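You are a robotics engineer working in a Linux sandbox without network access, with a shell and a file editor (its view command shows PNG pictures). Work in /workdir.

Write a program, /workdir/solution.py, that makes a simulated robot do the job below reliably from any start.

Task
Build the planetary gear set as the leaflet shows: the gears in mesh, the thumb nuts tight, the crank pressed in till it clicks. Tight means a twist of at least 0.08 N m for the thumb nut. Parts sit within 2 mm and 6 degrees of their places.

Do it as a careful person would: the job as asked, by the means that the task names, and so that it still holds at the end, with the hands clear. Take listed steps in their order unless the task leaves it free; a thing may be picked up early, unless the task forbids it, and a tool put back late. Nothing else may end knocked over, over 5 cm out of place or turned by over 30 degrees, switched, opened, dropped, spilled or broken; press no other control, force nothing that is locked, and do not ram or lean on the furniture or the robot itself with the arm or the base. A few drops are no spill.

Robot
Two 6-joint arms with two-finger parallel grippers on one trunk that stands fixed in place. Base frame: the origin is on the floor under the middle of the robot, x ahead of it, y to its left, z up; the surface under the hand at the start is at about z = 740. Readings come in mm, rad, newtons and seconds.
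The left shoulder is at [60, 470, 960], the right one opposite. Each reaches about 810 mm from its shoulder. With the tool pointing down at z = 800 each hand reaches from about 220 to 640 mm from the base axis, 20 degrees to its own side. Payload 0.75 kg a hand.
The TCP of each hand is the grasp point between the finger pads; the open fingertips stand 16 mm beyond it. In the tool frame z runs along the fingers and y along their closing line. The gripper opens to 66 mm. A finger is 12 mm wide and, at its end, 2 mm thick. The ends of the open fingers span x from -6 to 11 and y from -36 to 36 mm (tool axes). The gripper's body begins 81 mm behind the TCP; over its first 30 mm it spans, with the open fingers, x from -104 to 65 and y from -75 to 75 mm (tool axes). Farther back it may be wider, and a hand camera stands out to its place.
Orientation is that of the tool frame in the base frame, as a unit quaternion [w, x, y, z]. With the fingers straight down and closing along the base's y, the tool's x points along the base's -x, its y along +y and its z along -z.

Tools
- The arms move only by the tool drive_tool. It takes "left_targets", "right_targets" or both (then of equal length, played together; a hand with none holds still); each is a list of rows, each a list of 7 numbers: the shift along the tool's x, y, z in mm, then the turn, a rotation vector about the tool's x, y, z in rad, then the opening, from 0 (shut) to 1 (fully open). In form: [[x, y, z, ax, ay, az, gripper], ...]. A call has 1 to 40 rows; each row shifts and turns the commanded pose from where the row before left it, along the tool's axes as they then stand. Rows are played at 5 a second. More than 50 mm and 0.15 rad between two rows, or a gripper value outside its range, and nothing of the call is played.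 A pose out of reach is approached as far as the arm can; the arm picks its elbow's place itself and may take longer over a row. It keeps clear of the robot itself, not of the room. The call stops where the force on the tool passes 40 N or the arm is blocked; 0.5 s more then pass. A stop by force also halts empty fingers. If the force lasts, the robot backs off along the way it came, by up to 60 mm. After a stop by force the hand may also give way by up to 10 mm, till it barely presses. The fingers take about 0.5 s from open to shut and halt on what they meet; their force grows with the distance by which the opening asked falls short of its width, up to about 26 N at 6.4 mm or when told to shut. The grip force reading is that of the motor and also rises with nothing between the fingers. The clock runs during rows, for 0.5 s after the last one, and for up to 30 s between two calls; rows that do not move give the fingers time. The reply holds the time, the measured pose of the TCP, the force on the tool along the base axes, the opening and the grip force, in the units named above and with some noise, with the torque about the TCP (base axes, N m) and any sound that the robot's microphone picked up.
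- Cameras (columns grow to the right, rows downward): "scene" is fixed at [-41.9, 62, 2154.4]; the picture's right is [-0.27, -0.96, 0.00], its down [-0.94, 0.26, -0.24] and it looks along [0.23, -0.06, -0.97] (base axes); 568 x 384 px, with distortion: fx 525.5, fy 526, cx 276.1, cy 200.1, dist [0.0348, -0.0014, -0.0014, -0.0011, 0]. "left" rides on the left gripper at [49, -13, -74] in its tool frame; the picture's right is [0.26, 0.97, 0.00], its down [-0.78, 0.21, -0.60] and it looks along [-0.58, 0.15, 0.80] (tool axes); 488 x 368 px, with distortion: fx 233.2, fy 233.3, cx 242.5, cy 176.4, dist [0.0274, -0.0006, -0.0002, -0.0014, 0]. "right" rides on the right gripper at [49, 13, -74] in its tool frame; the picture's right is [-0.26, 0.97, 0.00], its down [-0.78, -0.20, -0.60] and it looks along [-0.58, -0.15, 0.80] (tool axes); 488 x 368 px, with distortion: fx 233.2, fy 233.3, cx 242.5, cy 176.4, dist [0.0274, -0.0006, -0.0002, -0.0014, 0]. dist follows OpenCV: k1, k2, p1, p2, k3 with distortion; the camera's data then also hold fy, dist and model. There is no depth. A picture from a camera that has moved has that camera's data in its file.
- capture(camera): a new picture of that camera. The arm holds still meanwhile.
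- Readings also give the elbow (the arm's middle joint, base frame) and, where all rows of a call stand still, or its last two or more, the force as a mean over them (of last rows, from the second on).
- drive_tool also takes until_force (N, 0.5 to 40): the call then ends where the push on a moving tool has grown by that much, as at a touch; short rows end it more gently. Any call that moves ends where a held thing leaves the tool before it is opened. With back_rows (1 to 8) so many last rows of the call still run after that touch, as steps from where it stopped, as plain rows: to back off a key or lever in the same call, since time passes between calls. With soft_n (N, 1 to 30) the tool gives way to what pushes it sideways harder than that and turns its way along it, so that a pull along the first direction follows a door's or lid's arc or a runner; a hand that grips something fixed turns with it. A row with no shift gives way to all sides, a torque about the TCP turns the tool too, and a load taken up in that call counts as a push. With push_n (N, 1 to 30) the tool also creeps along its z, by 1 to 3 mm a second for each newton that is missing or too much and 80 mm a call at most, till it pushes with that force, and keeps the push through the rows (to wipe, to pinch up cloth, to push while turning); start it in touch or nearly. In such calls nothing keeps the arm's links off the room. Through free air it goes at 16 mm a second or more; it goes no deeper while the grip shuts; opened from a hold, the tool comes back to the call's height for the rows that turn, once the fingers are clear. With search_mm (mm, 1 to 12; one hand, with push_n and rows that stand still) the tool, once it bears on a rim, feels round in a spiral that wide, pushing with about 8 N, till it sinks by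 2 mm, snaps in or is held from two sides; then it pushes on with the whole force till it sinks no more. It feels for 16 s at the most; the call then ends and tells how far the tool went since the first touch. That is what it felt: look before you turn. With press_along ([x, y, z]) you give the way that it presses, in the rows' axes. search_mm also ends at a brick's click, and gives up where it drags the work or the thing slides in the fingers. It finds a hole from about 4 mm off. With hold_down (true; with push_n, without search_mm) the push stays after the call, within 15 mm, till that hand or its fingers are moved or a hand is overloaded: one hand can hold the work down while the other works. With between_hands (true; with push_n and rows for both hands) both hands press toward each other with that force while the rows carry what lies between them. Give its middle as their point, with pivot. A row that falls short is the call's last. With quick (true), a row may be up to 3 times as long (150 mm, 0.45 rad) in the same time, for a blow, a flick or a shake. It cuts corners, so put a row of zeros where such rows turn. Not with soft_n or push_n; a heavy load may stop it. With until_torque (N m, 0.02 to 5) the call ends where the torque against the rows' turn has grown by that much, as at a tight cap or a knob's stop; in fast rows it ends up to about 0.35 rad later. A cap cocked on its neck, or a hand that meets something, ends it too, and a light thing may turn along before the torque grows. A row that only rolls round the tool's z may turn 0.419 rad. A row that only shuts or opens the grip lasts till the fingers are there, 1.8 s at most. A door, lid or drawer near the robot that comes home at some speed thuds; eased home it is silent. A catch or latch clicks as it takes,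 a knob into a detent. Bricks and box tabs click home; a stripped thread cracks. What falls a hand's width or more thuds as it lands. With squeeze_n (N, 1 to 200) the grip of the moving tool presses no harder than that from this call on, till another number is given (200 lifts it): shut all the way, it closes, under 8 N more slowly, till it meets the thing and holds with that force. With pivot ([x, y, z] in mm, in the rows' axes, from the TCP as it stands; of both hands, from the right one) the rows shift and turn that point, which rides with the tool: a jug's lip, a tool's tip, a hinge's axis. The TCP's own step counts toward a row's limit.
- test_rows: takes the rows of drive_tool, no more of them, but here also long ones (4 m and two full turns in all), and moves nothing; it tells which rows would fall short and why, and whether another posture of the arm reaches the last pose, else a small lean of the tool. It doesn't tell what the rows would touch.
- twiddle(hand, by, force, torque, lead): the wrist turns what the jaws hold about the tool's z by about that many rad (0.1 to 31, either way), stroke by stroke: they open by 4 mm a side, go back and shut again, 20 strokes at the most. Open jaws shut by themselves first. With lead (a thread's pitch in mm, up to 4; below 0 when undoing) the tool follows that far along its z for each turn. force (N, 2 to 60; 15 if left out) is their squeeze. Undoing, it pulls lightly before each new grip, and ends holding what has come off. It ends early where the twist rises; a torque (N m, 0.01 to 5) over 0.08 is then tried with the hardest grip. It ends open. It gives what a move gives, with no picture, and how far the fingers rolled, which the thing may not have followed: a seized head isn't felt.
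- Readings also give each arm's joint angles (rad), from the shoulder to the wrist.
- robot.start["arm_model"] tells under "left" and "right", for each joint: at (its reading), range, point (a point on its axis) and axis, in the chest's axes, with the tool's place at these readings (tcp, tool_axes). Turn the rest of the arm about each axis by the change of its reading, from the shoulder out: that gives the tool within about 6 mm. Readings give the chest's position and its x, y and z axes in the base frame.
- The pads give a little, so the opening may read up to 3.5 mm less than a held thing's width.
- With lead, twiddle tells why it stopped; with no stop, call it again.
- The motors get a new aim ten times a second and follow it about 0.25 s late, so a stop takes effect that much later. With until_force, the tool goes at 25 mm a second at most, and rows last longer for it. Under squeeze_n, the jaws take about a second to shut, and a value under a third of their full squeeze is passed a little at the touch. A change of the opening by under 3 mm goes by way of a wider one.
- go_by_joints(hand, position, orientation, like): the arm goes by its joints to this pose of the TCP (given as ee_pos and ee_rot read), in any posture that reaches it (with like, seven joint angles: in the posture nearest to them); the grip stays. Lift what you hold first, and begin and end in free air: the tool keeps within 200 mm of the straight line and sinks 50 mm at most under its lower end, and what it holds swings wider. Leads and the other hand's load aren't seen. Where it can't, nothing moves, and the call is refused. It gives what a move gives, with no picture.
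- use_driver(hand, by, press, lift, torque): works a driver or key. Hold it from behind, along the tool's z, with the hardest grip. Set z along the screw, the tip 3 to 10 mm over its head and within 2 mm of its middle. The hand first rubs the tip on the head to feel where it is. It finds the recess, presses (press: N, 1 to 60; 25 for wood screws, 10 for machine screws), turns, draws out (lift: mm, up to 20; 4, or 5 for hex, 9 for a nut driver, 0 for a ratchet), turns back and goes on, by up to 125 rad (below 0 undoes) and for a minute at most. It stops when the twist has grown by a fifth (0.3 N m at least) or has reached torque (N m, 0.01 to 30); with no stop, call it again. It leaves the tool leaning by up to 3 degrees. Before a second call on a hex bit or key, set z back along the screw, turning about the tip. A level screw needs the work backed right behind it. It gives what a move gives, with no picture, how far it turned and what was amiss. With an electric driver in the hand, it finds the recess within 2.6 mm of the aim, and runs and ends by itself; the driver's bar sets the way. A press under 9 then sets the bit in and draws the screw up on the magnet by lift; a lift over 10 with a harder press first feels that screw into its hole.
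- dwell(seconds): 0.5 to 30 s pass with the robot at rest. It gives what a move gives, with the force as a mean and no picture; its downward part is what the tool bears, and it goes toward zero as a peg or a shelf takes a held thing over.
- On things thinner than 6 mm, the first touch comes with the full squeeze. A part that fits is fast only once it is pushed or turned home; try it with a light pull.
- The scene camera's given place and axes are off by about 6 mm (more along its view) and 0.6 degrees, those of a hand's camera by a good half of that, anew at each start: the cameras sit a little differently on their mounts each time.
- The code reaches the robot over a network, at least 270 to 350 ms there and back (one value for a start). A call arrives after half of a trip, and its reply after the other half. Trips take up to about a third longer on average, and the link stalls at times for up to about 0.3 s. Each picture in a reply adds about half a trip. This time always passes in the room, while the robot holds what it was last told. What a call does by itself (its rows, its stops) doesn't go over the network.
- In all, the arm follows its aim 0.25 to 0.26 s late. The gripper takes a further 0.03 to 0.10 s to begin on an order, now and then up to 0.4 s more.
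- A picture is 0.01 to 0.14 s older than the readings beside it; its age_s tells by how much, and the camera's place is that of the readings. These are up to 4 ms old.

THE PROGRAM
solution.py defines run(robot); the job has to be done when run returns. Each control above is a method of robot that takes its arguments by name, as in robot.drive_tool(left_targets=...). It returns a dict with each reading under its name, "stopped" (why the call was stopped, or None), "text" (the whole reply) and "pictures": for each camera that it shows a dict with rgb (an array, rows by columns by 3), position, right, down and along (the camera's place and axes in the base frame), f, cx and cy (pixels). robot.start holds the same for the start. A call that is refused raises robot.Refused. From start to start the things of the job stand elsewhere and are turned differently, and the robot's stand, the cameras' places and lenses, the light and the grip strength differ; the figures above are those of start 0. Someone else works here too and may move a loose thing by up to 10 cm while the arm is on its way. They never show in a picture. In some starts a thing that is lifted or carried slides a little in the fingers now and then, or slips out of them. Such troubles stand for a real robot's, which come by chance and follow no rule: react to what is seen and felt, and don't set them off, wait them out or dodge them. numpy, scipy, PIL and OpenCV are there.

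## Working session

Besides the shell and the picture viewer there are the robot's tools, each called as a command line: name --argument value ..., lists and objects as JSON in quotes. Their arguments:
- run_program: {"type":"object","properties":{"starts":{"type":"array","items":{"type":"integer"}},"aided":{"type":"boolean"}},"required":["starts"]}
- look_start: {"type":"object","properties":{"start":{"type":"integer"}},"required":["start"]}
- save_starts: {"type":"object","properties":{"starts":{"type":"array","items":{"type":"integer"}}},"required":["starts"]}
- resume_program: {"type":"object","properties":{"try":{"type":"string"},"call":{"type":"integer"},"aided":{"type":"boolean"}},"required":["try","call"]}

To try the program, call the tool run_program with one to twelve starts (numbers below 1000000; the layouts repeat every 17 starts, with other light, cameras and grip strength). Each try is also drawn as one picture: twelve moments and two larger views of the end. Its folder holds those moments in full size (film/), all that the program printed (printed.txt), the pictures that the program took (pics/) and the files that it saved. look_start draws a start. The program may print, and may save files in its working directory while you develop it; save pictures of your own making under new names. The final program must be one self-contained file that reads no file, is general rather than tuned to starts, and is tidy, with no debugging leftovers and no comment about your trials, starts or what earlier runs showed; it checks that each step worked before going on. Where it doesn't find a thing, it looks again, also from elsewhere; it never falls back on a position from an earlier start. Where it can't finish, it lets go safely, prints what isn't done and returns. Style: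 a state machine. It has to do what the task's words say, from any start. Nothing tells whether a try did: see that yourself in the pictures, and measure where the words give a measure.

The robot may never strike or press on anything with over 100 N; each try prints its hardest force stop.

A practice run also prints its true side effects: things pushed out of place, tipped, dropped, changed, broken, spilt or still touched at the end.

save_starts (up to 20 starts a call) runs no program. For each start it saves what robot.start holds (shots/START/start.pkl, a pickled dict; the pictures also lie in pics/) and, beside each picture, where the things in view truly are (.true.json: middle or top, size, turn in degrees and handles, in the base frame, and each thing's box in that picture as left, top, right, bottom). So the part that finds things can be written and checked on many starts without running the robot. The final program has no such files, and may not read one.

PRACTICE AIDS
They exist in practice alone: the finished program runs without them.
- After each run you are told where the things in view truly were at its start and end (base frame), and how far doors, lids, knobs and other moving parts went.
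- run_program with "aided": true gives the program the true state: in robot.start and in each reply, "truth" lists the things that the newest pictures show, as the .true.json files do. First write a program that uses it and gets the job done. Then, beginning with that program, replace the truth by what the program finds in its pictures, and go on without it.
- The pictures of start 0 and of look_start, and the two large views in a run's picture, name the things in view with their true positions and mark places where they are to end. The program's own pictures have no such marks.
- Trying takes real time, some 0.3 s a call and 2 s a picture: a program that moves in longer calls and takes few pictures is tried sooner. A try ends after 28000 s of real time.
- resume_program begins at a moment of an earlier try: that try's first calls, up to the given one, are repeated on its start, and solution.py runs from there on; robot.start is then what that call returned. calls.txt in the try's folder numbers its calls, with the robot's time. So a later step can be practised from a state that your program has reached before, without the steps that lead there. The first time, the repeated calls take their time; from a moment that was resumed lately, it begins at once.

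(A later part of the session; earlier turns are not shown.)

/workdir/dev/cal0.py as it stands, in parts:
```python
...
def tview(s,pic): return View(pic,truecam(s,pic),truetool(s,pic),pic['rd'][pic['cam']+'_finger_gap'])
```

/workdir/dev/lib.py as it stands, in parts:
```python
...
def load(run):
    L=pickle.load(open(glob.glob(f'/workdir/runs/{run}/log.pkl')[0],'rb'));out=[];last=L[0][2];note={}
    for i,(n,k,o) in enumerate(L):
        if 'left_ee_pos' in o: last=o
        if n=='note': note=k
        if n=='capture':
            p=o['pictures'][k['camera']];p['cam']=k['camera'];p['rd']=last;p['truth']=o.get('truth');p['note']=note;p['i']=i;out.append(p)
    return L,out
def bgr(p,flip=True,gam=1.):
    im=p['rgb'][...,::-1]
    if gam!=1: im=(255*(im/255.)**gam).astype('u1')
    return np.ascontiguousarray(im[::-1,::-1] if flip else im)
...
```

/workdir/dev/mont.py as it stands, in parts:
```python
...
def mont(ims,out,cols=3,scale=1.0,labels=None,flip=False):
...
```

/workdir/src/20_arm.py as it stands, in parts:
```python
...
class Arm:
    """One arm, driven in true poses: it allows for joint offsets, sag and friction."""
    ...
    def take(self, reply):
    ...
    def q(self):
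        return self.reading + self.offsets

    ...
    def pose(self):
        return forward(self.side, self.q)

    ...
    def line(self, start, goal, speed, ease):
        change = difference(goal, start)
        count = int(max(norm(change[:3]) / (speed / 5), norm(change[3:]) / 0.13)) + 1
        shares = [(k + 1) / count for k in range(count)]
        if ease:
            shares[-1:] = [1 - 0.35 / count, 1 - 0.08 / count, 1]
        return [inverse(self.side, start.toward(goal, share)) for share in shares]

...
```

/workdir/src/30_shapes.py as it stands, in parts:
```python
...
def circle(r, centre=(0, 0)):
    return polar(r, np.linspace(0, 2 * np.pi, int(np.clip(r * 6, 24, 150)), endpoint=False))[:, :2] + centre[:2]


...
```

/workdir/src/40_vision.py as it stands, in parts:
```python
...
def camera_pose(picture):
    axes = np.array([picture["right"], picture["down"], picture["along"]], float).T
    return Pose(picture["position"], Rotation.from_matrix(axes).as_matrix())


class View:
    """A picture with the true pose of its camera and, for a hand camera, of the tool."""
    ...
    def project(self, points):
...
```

```bash
cd /workdir && cat dev/lib.py dev/rec.py dev/cal0.py dev/t_cal.py dev/e5.py dev/mont.py; ls runs
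```

```text
import os,glob,pickle,sys,time
_d=os.path.dirname(os.path.abspath(__file__))
for _f in sorted(glob.glob(_d+'/../src/*.py')): exec(compile(open(_f).read(),_f,'exec'))
from mont import mont
np.set_printoptions(precision=2,suppress=True,linewidth=200)
def load(run):
    L=pickle.load(open(glob.glob(f'/workdir/runs/{run}/log.pkl')[0],'rb'));out=[];last=L[0][2];note={}
    for i,(n,k,o) in enumerate(L):
        if 'left_ee_pos' in o: last=o
        if n=='note': note=k
        if n=='capture':
            p=o['pictures'][k['camera']];p['cam']=k['camera'];p['rd']=last;p['truth']=o.get('truth');p['note']=note;p['i']=i;out.append(p)
    return L,out
def bgr(p,flip=True,gam=1.):
    im=p['rgb'][...,::-1]
    if gam!=1: im=(255*(im/255.)**gam).astype('u1')
    return np.ascontiguousarray(im[::-1,::-1] if flip else im)
def show(v,bodies,others=(),size=300,crop=True,gam=.7,label=None,zoom=1.25):
    b=bodies[0];im=bgr(v.picture,False,gam)
    if crop:
        c=v.project(b.middle);hw=max(12,np.abs(v.project(b.pose(b.shape.skin))-c).max()*zoom);k=size/2/hw;W=H=size
    else: k=size/im.shape[1];c=np.array(im.shape[1::-1])/2;W,H=size,int(im.shape[0]*k)
    f=-1 if v.tool is not None or im.shape[1]==488 else 1
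    M=np.array([[f*k,0,W/2-f*k*c[0]],[0,f*k,H/2-f*k*c[1]]]);im=cv2.warpAffine(im,M,(W,H),flags=cv2.INTER_CUBIC)
    for b in bodies:
        rows,px,ac=v.outline(b,[x for x in [*bodies,*others] if x is not b])
        for u,r in zip(px,rows): cv2.circle(im,tuple(np.round(M@[*u,1]).astype(int)),1 if crop else 0,(0,255,0) if r[9]>0 else (255,0,255) if r[9]<0 else (255,255,0),-1)
    if label: cv2.putText(im,label,(2,12),0,.4,(0,0,0),3);cv2.putText(im,label,(2,12),0,.4,(0,255,255),1)
    return im


import pickle, time, traceback
class Rec:
    def __init__(s, robot):
        s._r = robot; s.start = robot.start; s.Refused = robot.Refused; s.log = [('start', {}, robot.start)]
    def __getattr__(s, name):
        def f(**k):
            t0 = time.time(); o = getattr(s._r, name)(**k); o['wall'] = (t0, time.time()); s.log.append((name, k, o)); return o
        return f
    def note(s, tag, **k): s.log.append(('note', dict(tag=tag, **k), {}))
    def save(s): pickle.dump(s.log, open('log.pkl', 'wb'))
CAL={(3,'left'):([-1.22,-0.38,0.75,2.74,-0.3,0.96],[-3.32,2.2,4.24,-0.05,0.01,-0.06]),(3,'right'):([-1.19,-0.17,0.06,0.89,2.12,-2.67],[3.09,0.77,2.74,-0.4,-0.01,-0.03]),
(6,'left'):([1.16,-0.25,0.53,-2.32,-1.5,5.34],[1.87,0.69,-0.22,0.08,-0.02,-0.12]),(6,'right'):([0.19,-0.11,0.22,0.02,-0.56,0.67],[-3.57,-3.34,5.21,-0.07,0.,0.08]),
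(11,'left'):([0.12,-0.23,0.27,0.56,-1.,-2.36],[-0.44,1.73,1.3,-0.43,-0.62,0.01]),(11,'right'):([-0.15,0.2,-0.08,-0.65,0.76,3.26],[2.06,0.54,-3.75,0.22,0.07,0.02]),
(15,'left'):([1.29,0.55,-0.72,-2.36,-0.73,-1.58],[-1.68,0.21,2.33,-0.31,-0.37,0.05]),(15,'right'):([-0.11,0.09,-0.1,-0.49,0.9,-2.51],[-0.1,-2.48,-0.6,-0.09,0.,0.02])}
def campose(pic): return Pose(pic['position'],Rotation.from_matrix(np.array([pic['right'],pic['down'],pic['along']]).T).as_matrix())
def nominal(st,h):
    m=st['arm_model'][h];return Pose(np.array(m['tcp'])+[0,0,960],Rotation.from_matrix(np.array(m['tool_axes']).T).as_matrix()).inv()@campose(st['pictures'][h])
_st=pickle.load(open('/workdir/shots/0/start.pkl','rb'))
MN={h:nominal(_st,h) for h in SHOULDER}
def truetool(s,pic):
    h=pic['cam'];return forward(h,inverse(h,campose(pic)@MN[h].inv())+np.radians(CAL[s,h][0])*SIGNS[h]).moved([0,0,.77])
def truecam(s,pic):
    h=pic['cam'];dq,m=CAL[s,h]
    return truetool(s,pic)@Pose(MN[h].p+m[:3],rot(np.radians(m[3:]))@MN[h].R)
def proj(pic,T,P):
    Q=T.inv()(P);z=np.maximum(Q[...,2],1);x=np.clip(Q[...,0]/z,-3,3);y=np.clip(Q[...,1]/z,-3,3);k1,k2,p1,p2,_=pic['dist'];r=x*x+y*y;g=1+k1*r+k2*r*r
    return np.stack([(x*g+2*p1*x*y+p2*(r+2*x*x))*pic['f']+pic['cx'],(y*g+p1*(r+2*y*y)+2*p2*x*y)*pic['fy']+pic['cy']],-1)
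def ortho(pic,T,o,ex,ey,hw,hh,k=6,gam=.7,grid=10):
    P=np.array(o)+np.arange(-hw,hw,1/k)[None,:,None]*np.array(ex)-np.arange(-hh,hh,1/k)[:,None,None]*np.array(ey)
    im=cv2.remap(bgr(pic,False,gam),proj(pic,T,P).astype('f4'),None,cv2.INTER_CUBIC)
    if grid:
      for x in range(-hw//grid*grid,hw,grid):
        for y in range(-hh//grid*grid,hh,grid): cv2.drawMarker(im,(int((x+hw)*k),int((y+hh)*k)),(0,0,255) if x==0 or y==0 else (255,255,0),cv2.MARKER_CROSS,4)
    return im
def face(pic,T,o,hw,k,up=UP,**kw):
    d=unit(o-T.p);ex=unit(np.cross(d,up));return ortho(pic,T,o,ex,np.cross(ex,d),hw,hw,k,**kw)
def tview(s,pic): return View(pic,truecam(s,pic),truetool(s,pic),pic['rd'][pic['cam']+'_finger_gap'])
import sys; sys.path.insert(0,'dev')
from lib import *
exec(open('dev/cal0.py').read())
class Fake:
    def capture(s,camera): return {'pictures':{camera:s.p}}
for s in (3,6,11,15):
  L,P=load(f'005_start{s}');r=Fake();r.start=L[0][2];t=r.start['truth'][0]
  for sub in (range(12),(0,1,2,3,4,9)):
    E=[Eye(Arm(r,h)) for h in SHOULDER];C=Calibration(E);C.new_stand(Pose(np.array(t['centre'])+[12,-12,0]));t0=time.time();ok=[]
    for e,i0 in zip(E,(6,22)):
        for i in sub:
            r.p=P[i0+i];e.arm.take(r.p['rd']);ok.append(int(C.add(e,e.look(),not C.sightings)))
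    print(s,ok,len(C.sightings),round(time.time()-t0,1),round(C.table,2),np.array(C.stands[0])/[1,1,DEG],t['centre'],(t['yaw']+90)%120)
    for e in E: h=e.arm.side;print('   ',e.arm.offsets*SIGNS[h]/DEG-CAL[s,h][0],e.error/[1,1,1,DEG,DEG,DEG]-CAL[s,h][1],difference(e.stated,MN[h])*[1,1,1,1e3,1e3,1e3])
OFF={388:{'left':[-1.22,-0.38,0.75,2.74,-0.3,0.96],'right':[-1.19,-0.17,0.06,0.89,2.12,-2.67]},414:{'left':[1.16,-0.25,0.53,-2.32,-1.5,5.34],'right':[0.19,-0.11,0.22,0.02,-0.56,0.67]},
423:{'left':[1.29,0.55,-0.72,-2.36,-0.73,-1.58],'right':[-0.11,0.09,-0.1,-0.49,0.9,-2.51]},440:{'left':[0.12,-0.23,0.27,0.56,-1.,-2.36],'right':[-0.15,0.2,-0.08,-0.65,0.76,3.26]}}
JOBS={414:[('right','planet',(283,-168),13,66),('left','roller',(298,330),8,50),('left','bearing',(461,281),12,40)],
388:[('left','sun',(500,320),25,45),('left','sleeve',(273,380),12,35),('right','ring',(418,-140),None,66)],
423:[('right','nut',(255,-124),3,45),('right','spider',(344,-155),None,66),('left','nut',(289,46),3,45),('left','crank',(552,99),None,66)],
440:[('right','planet',(313,-191),13,66),('left','sun',(253,234),25,45),('left','roller',(284,317),8,45)]}
def run(robot):
    r=Rec(robot)
    try:
        key=int(robot.start['truth'][0]['centre'][0]);A={h:Arm(r,h) for h in SHOULDER}
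        def rad(h,p): return heading(np.array(p[:2])-SHOULDER[h][:2])
        def fit(h,T):
            while norm(T.p-HAND*T.R[:,2]-SHOULDER[h])>590: T=T.moved(polar(-3,rad(h,T.p)))
            return T
        home={h:Pose([330,np.sign(SHOULDER[h][1])*330,960],tool_axes(0)) for h in A}
        for h,a in A.items():
            if key in OFF: a.offsets=np.radians(OFF[key][h])*SIGNS[h]
            a.synchronise();a.move(home[h])
        if key in OFF:
            for h,name,xy,zt,gap in JOBS[key]:
                a=A[h];o='left' if h=='right' else 'right';b=A[o];y=rad(h,xy);P=np.array([*xy,739.2]);s=np.sign(SHOULDER[h][1])
                top={'sun':47,'crank':30}.get(name,24)
                for dy,lean,back,z in ((0,0,-25,top+30),(-70,0,0,top+26),(70,0,0,top+26),(0,30,10,top+26)):
                    while lean>0 and (lambda q:q[4]<.35 or abs(q[3])>1.5)(inverse(h,Pose(P+polar(-back,y,z),tool_axes(y,lean*DEG)))): lean-=2
                    a.move(fit(h,Pose(P+polar(-back,y,z),tool_axes(y+dy*DEG,lean*DEG))),gap=66);r.note('view',name=name);r.capture(camera=h)
                if zt is not None:
                    R=tool_axes(y);a.move(Pose(P+[0,0,top+30],R),gap=gap);G=Pose(P+[0,0,zt+15.6],R);a.move(G,speed=50);print(name,difference(a.pose,G).round(3))
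                    r.note('open',name=name);r.capture(camera=h)
                    a.grip(0,5);print(a.gap,a.reply[h+'_grip_force']);r.note('shut',name=name);r.capture(camera=h)
                    a.move(G.moved([0,0,80]),speed=90);r.note('held',name=name);r.capture(camera=h)
                    Q=np.array([440,0,1000.]);Rb=tool_axes(s*90*DEG,50*DEG)
                    a.move(Pose([400,s*150,960],tool_axes(-s*45*DEG,20*DEG)),Pose(Q+[0,s*12,12],tool_axes(-s*90*DEG,45*DEG)))
                    b.move(Pose([400,-s*200,960],tool_axes(s*50*DEG,30*DEG)),Pose(Q-[0,s*135,25]-Rb@[49,0,-74],Rb))
                    r.note('under',name=name);r.capture(camera=o)
                    a.move(Pose(Q+[0,s*15,-15],tool_axes(-s*90*DEG,62*DEG)));r.note('under',name=name);r.capture(camera=o)
                    a.move(Pose(Q+[0,s*45,0],tool_axes(-s*60*DEG,45*DEG)),Pose(Q+[0,s*55,-15],tool_axes(-s*5*DEG,35*DEG)));r.note('side',name=name);r.capture(camera=o)
                    b.move(Pose([400,-s*200,960],tool_axes(s*50*DEG,30*DEG)),home[o])
                    a.move(G.moved([0,0,120]),G.moved([0,0,20]));a.move(G,speed=30);a.grip(gap);print(name,'gap',a.gap)
                a.move(fit(h,a.pose.moved([0,0,90])),home[h],gap=66)
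        else:
            h='left';a=A[h];p=SHOULDER[h]+polar(420,0,-60);a.move(Pose(p,tool_axes(0)));a.synchronise()
            T={479:[([0,0,0,0,0,.001],50),([0,0,0,0,0,.01],30),([0,-.2,0,0,0,0],50),([0,-2,0,0,0,0],30)],534:[([0,0,.2,0,0,0],50),([0,0,2,0,0,0],20),([.2,0,0,0,0,0],50),([2,0,0,0,0,0],30)],471:[([0,-.04,0,0,0,.0004],-12),([0,-.26,0,0,0,.0026],-10),([0,-.3,0,0,0,.003],-10)]}[key]
            for row,n in T:
                row=np.array(row,float);big=row/max(norm(row[:3])/12,norm(row[3:])/.02);r.drive_tool(left_targets=[big.round(3).tolist()+[1]]);r.note('seq',row=row,n=n)
                for i in range(abs(n)): r.drive_tool(left_targets=[row.tolist()+[1]]*(20 if n<0 else 1))
                r.note('end')
            if key==471:
                r.note('joints')
                for i in range(20): r.go_by_joints(hand=h,position=[480,330-2*i,900-2*i],orientation=to_quaternion(tool_axes(-.01*i)))
    except Exception: traceback.print_exc()
    finally: r.save()
import sys,cv2,numpy as np,glob
def mont(ims,out,cols=3,scale=1.0,labels=None,flip=False):
    o=[]
    for i,im in enumerate(ims):
        if flip: im=im[::-1,::-1]
        im=cv2.resize(np.ascontiguousarray(im),None,fx=scale,fy=scale,interpolation=cv2.INTER_CUBIC if scale>1 else cv2.INTER_AREA)
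        if labels: cv2.putText(im,str(labels[i]),(3,14),0,0.45,(0,255,255),1)
        o.append(im)
    H=max(i.shape[0] for i in o);W=max(i.shape[1] for i in o)
    o=[cv2.copyMakeBorder(i,0,H-i.shape[0],0,W-i.shape[1],0) for i in o]
    while len(o)%cols:o.append(np.zeros_like(o[0]))
    cv2.imwrite(out,np.vstack([np.hstack(o[i:i+cols]) for i in range(0,len(o),cols)]))
if __name__=='__main__':
    out,cols,scale,flip=sys.argv[1],int(sys.argv[2]),float(sys.argv[3]),int(sys.argv[4])
    fs=sys.argv[5:]
    mont([cv2.imread(f) for f in fs],out,cols,scale,[f.split('/')[-1][:-4] for f in fs],flip)
002_start0
003_start0
004_start0
005_start11
005_start15
005_start3
005_start6
006_start1
006_start16
006_start19
006_start2
006_start3
006_start6
007_start1
007_start11
007_start15
007_start3
007_start6
008_start1
008_start15
008_start2
008_start3
008_start4
008_start6
```

View /workdir/start0/pics/000_scene.png

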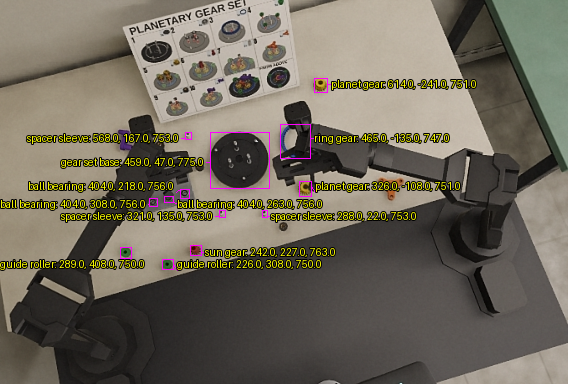

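```bash
cd /workdir && ls v | head -100; cat > /tmp/a.py <<'E'
import sys; sys.path.insert(0,'dev')
from lib import *
L,P=load('005_start3')
print(len(P),[ (p['cam'],p['note']) for p in P])
mont([bgr(p,p['cam']!='scene') for p in P[:6]+P[18:22]],'v/a.png',4,0.8)
E
python /tmp/a.py; cat dev/e3.py
```

```text
a.png
b.png
s0.png
sc0.png
sc1.png
sc2.png
35 [('left', {}), ('right', {}), ('scene', {}), ('left', {}), ('left', {}), ('left', {}), ('left', {}), ('left', {}), ('left', {}), ('left', {}), ('left', {}), ('left', {}), ('left', {}), ('left', {}), ('left', {}), ('left', {}), ('left', {}), ('left', {}), ('left', {}), ('right', {}), ('right', {}), ('right', {}), ('right', {}), ('right', {}), ('right', {}), ('right', {}), ('right', {}), ('right', {}), ('right', {}), ('right', {}), ('right', {}), ('right', {}), ('right', {}), ('right', {}), ('right', {})]
def fit(h,p,R,lim=585):
    p=np.array(p,float)
    while reach(h,p,R)>lim:
        d=p-SH[h];d[2]=0;p-=3*d/np.linalg.norm(d)
    return p
def run(robot):
    x=X(robot); x.show=lambda *a:None
    try:
        B=np.array([t for t in robot.start['truth'] if 'base' in t['name']][0]['centre']);B[2]=0
        for h in SH:
            x.go(h,[260,SH[h][1],1000],down(0,10),g=0,hold=2); x.cap(h)
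        x.cap('scene')
        for h in SH:
            s=np.sign(SH[h][1])
            for p,yaw in (([400,s*400,1000],-10),([270,s*200,1000],-40),([470,s*220,980],-30)):
                x.go(h,p,down(s*yaw,15),g=1); x.cap(h)
            e=B-SH[h];e[2]=0;e/=np.linalg.norm(e);t=np.cross([0,0,1],e)
            for (a,b,z),lean,dy,side in (((-30,0,910),0,0,0),((0,0,870),0,80,0),((0,0,870),0,-80,0),((0,0,870),20,0,20),((0,0,870),20,0,-20),((0,30,860),15,0,0),((0,0,860),15,0,0),((0,-30,860),15,0,0),((0,0,860),15,0,0),((-20,0,860),35,0,0),((-10,0,850),25,30,0),((-10,0,850),25,-30,0)):
                p=B+a*e+b*t+[0,0,z];R=rv(e*np.radians(side))@radial(h,p,lean,dy)
                x.go(h,fit(h,p,R),R); x.cap(h)
            x.go(h,[330,s*420,950],down(0,15),g=.33,hold=2); x.cap(h)
    finally: x.save()
    for n in('drive_tool','capture'): print(n,sum(o['wall'][1]-o['wall'][0] for m,k,o in x.log if m==n),sum(m==n for m,k,o in x.log))
    print(x.log[1][2]['wall'][0],x.log[-1][2]['wall'][1])
```

View /workdir/v/a.png

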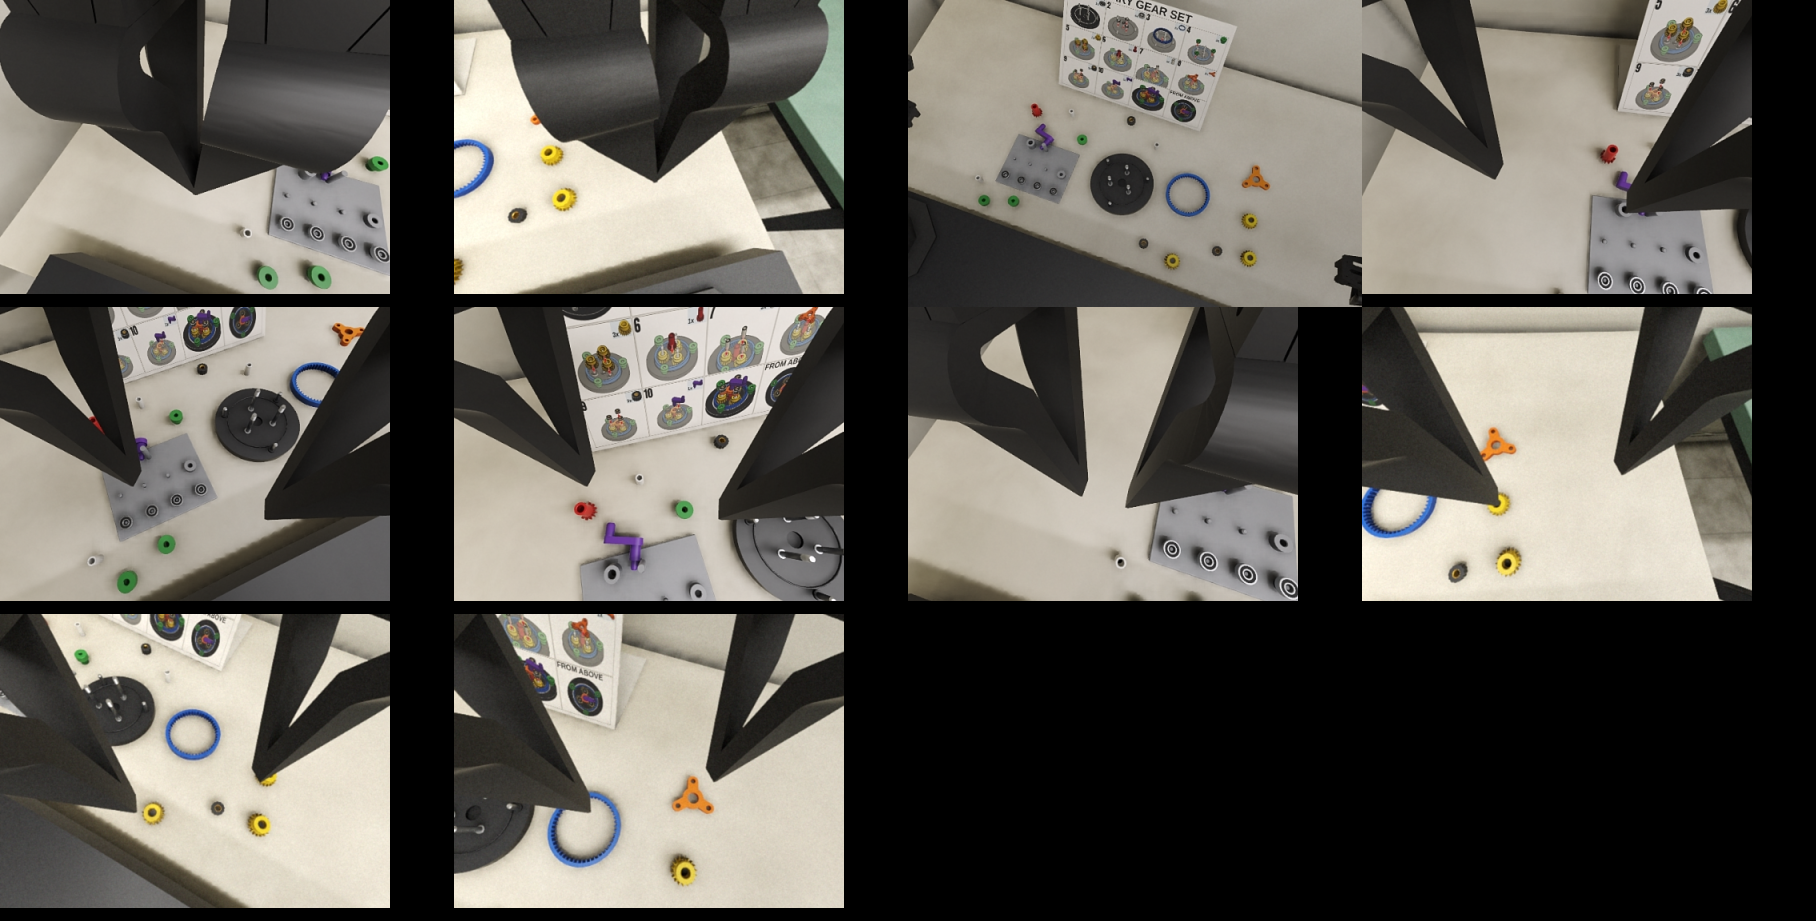

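```bash
cd /workdir && cat > /tmp/a.py <<'E'
import sys; sys.path.insert(0,'dev')
from lib import *
exec(open('dev/cal0.py').read())
ims=[]
for s in (3,6,11,15):
  L,P=load(f'005_start{s}')
  for i in (1,4,2):
    p=P[i];v=tview(s,p) if i!=2 else View(p,camera_pose(p));im=bgr(p,False,.6)
    for x,z,c in ((160,833,(0,0,255)),(200,740,(0,255,0)),(160,740,(255,0,0))):
        for u in v.project([[x,y,z] for y in range(-600,601,20)]): cv2.circle(im,tuple(u.round().astype(int)),1,c,-1)
    ims.append(im)
mont(ims,'v/a.png',3,0.9)
E
python /tmp/a.py; python -c "
import pickle
s=pickle.load(open('/workdir/shots/0/start.pkl','rb'));print(s.keys());print(s['text'][:1500])"
```

```text
dict_keys(['stopped', 'text', 'time', 'left_ee_pos', 'left_ee_rot', 'left_ft_force', 'left_ft_torque', 'left_finger_gap', 'left_grip_force', 'left_joint angles', 'left_elbow', 'right_ee_pos', 'right_ee_rot', 'right_ft_force', 'right_ft_torque', 'right_finger_gap', 'right_grip_force', 'right_joint angles', 'right_elbow', 'chest position', 'chest axes', 'pictures', 'arm_model'])
time: 0.0
left_ee_pos: [348.1, 231.7, 1036.0]
left_ee_rot: [-0.008, 0.002, 1.0, 0.007]
left_ft_force: [0.5, -0.1, 0.4]
left_ft_torque: [-0.02, -0.01, 0.0]
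left_finger_gap: 66.0
left_grip_force: 0.0
left_joint angles: [0.691, 0.065, 0.0, 1.573, 0.0, 1.525, 0.688]
left_elbow: [121.1, 420.0, 1256.0]
right_ee_pos: [274.6, -89.9, 1073.5]
right_ee_rot: [-0.005, -0.002, 1.0, -0.009]
right_ft_force: [0.4, -0.4, 0.3]
right_ft_torque: [-0.04, 0.02, 0.02]
right_finger_gap: 66.0
right_grip_force: 0.0
right_joint angles: [1.056, 0.293, 0.0, 1.133, 0.0, 1.737, 1.052]
right_elbow: [131.0, -345.0, 1229.9]
chest position: [-0.1, 0.3, 960.1]
chest axes: [[1.0, 0.0, 0.0], [0.0, 1.0, 0.0], [0.0, 0.0, 1.0]]
```

View /workdir/v/a.png

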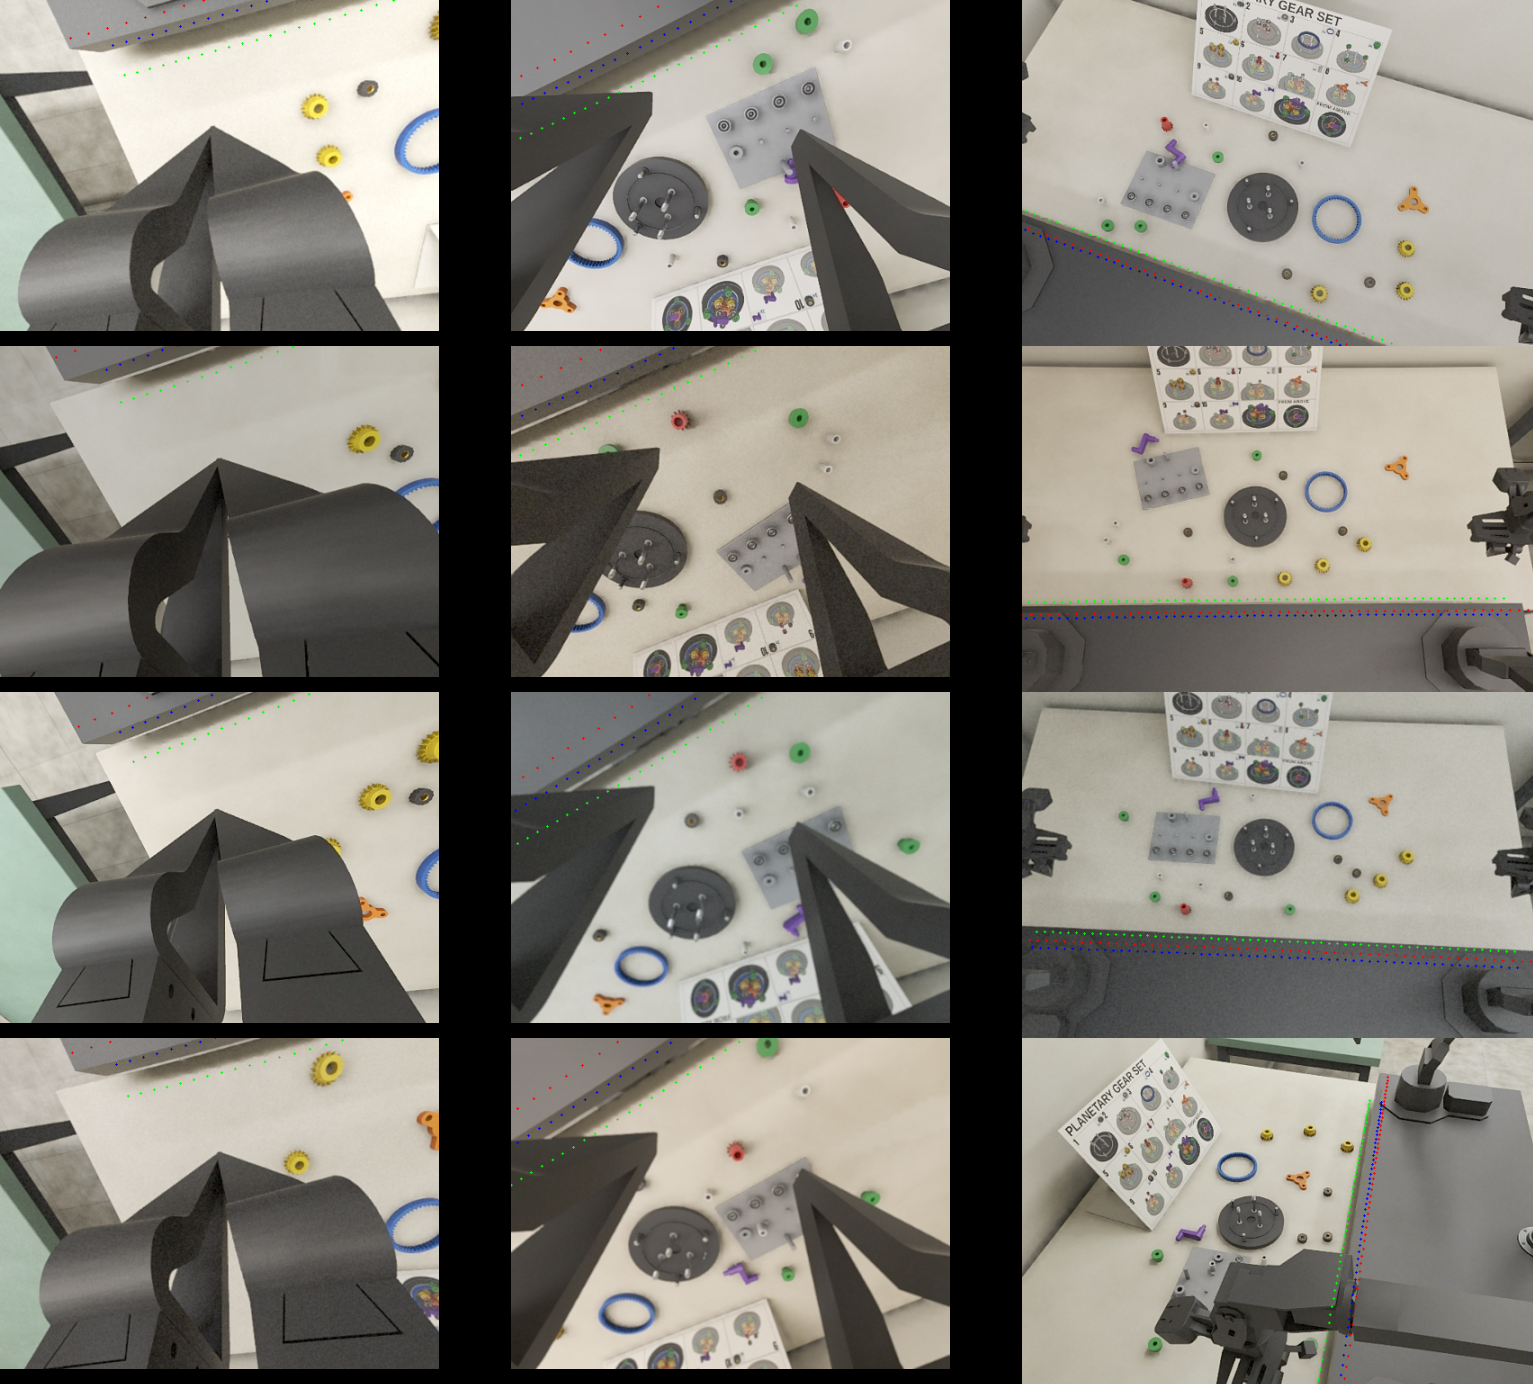

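```bash
cd /workdir && sed -i 's/((160,833,(0,0,255)),(200,740,(0,255,0)),(160,740,(255,0,0)))/((180,833,(0,0,255)),(180,803,(0,255,0)))/; s/for s in (3,6,11,15)/for s in (11,15)/; s/,3,0.9)/,3,1.0)/' /tmp/a.py && python /tmp/a.py
```

```text
(no output)
```

View /workdir/v/a.png

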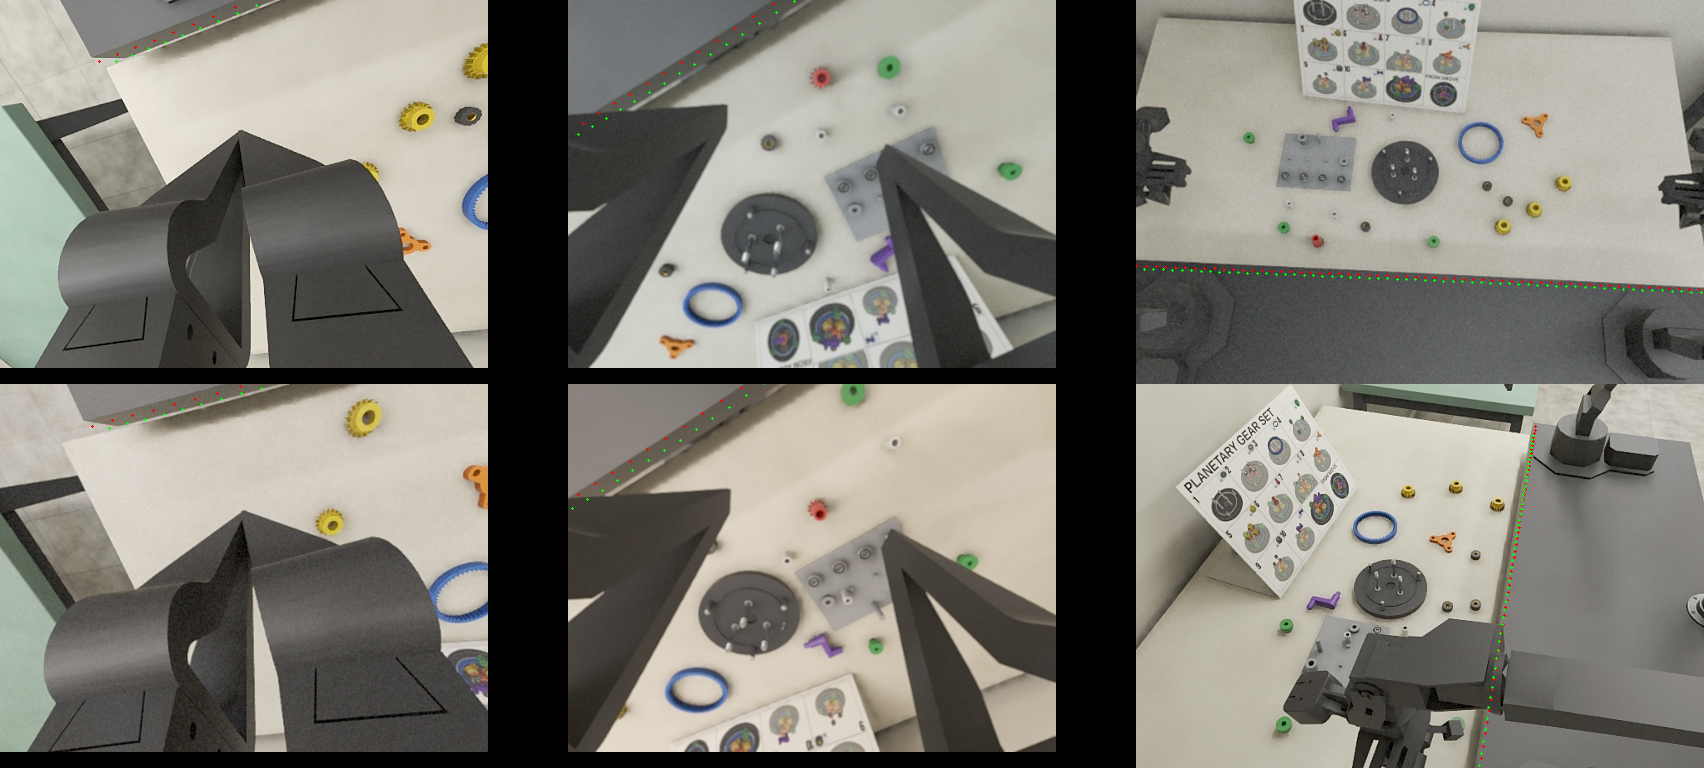

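```bash
cd /workdir && cat > /tmp/a.py <<'E'
import sys; sys.path.insert(0,'dev')
from lib import *
import matplotlib
E
python /tmp/a.py; cat > dev/plot.py <<'E'
import cv2,numpy as np
COL=[(0,0,220),(0,150,0),(220,0,0),(0,160,200),(200,0,200),(160,160,0),(0,0,0)]
def plot(Y,title='',W=500,H=260,X=None,dots=False):
    Y=np.array(Y,float);Y=Y[:,None] if Y.ndim==1 else Y;im=np.full((H,W,3),255,'u1');X=np.arange(len(Y)) if X is None else np.array(X,float)
    lo,hi=np.nanmin(Y),np.nanmax(Y)+1e-9;fy=lambda y:int(H-15-(y-lo)/(hi-lo)*(H-35));fx=lambda x:int(40+(x-X.min())/(np.ptp(X)+1e-9)*(W-50))
    st=10**np.floor(np.log10((hi-lo)/2));st*=5 if (hi-lo)/st>14 else 2 if (hi-lo)/st>8 else 1
    for g in np.arange(np.ceil(lo/st)*st,hi,st): cv2.line(im,(40,fy(g)),(W,fy(g)),(220,220,220));cv2.putText(im,'%g'%round(g,6),(0,fy(g)+3),0,.35,(0,0,0))
    for k in range(Y.shape[1]):
        p=np.array([(fx(x),fy(y)) for x,y in zip(X,Y[:,k]) if y==y])
        if not dots: cv2.polylines(im,[p],False,COL[k%7],1,cv2.LINE_AA)
        for u in p: cv2.circle(im,tuple(u),1+dots,COL[k%7],-1)
    cv2.putText(im,title+'  x %g..%g'%(X.min(),X.max()),(45,12),0,.4,(0,0,0));return im
E
echo "from plot import plot" >> dev/lib.py; cat > /tmp/a.py <<'E'
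import sys; sys.path.insert(0,'dev')
from lib import *
class F: pass
ims=[]
for s in (1,2,4):
    L,_=load(f'008_start{s}');r=F();r.start=L[0][2];a=Arm(r,'left');Y=None
    for n,k,o in L:
        if n=='note' and k['tag']=='seq': Y=[];row=k['row'];cum=np.zeros(6)
        elif n=='note' and k['tag']=='end':
            Y=np.array(Y);Y-=Y[-1];ims.append(plot(Y,str(row.tolist())));Y=None
        elif n=='drive_tool' and Y is not None:
            a.take(o);cum+=np.sum(k['left_targets'],0)[:6]
            Y.append(np.r_[a.pose.p-cum[:3]*[-1,1,-1],(a.q[5]-cum[5])*100])
mont(ims,'v/a.png',3)
E
python /tmp/a.py
```

```text
Traceback (most recent call last):
  File "/tmp/a.py", line 3, in <module>
    import matplotlib
ModuleNotFoundError: No module named 'matplotlib'
```

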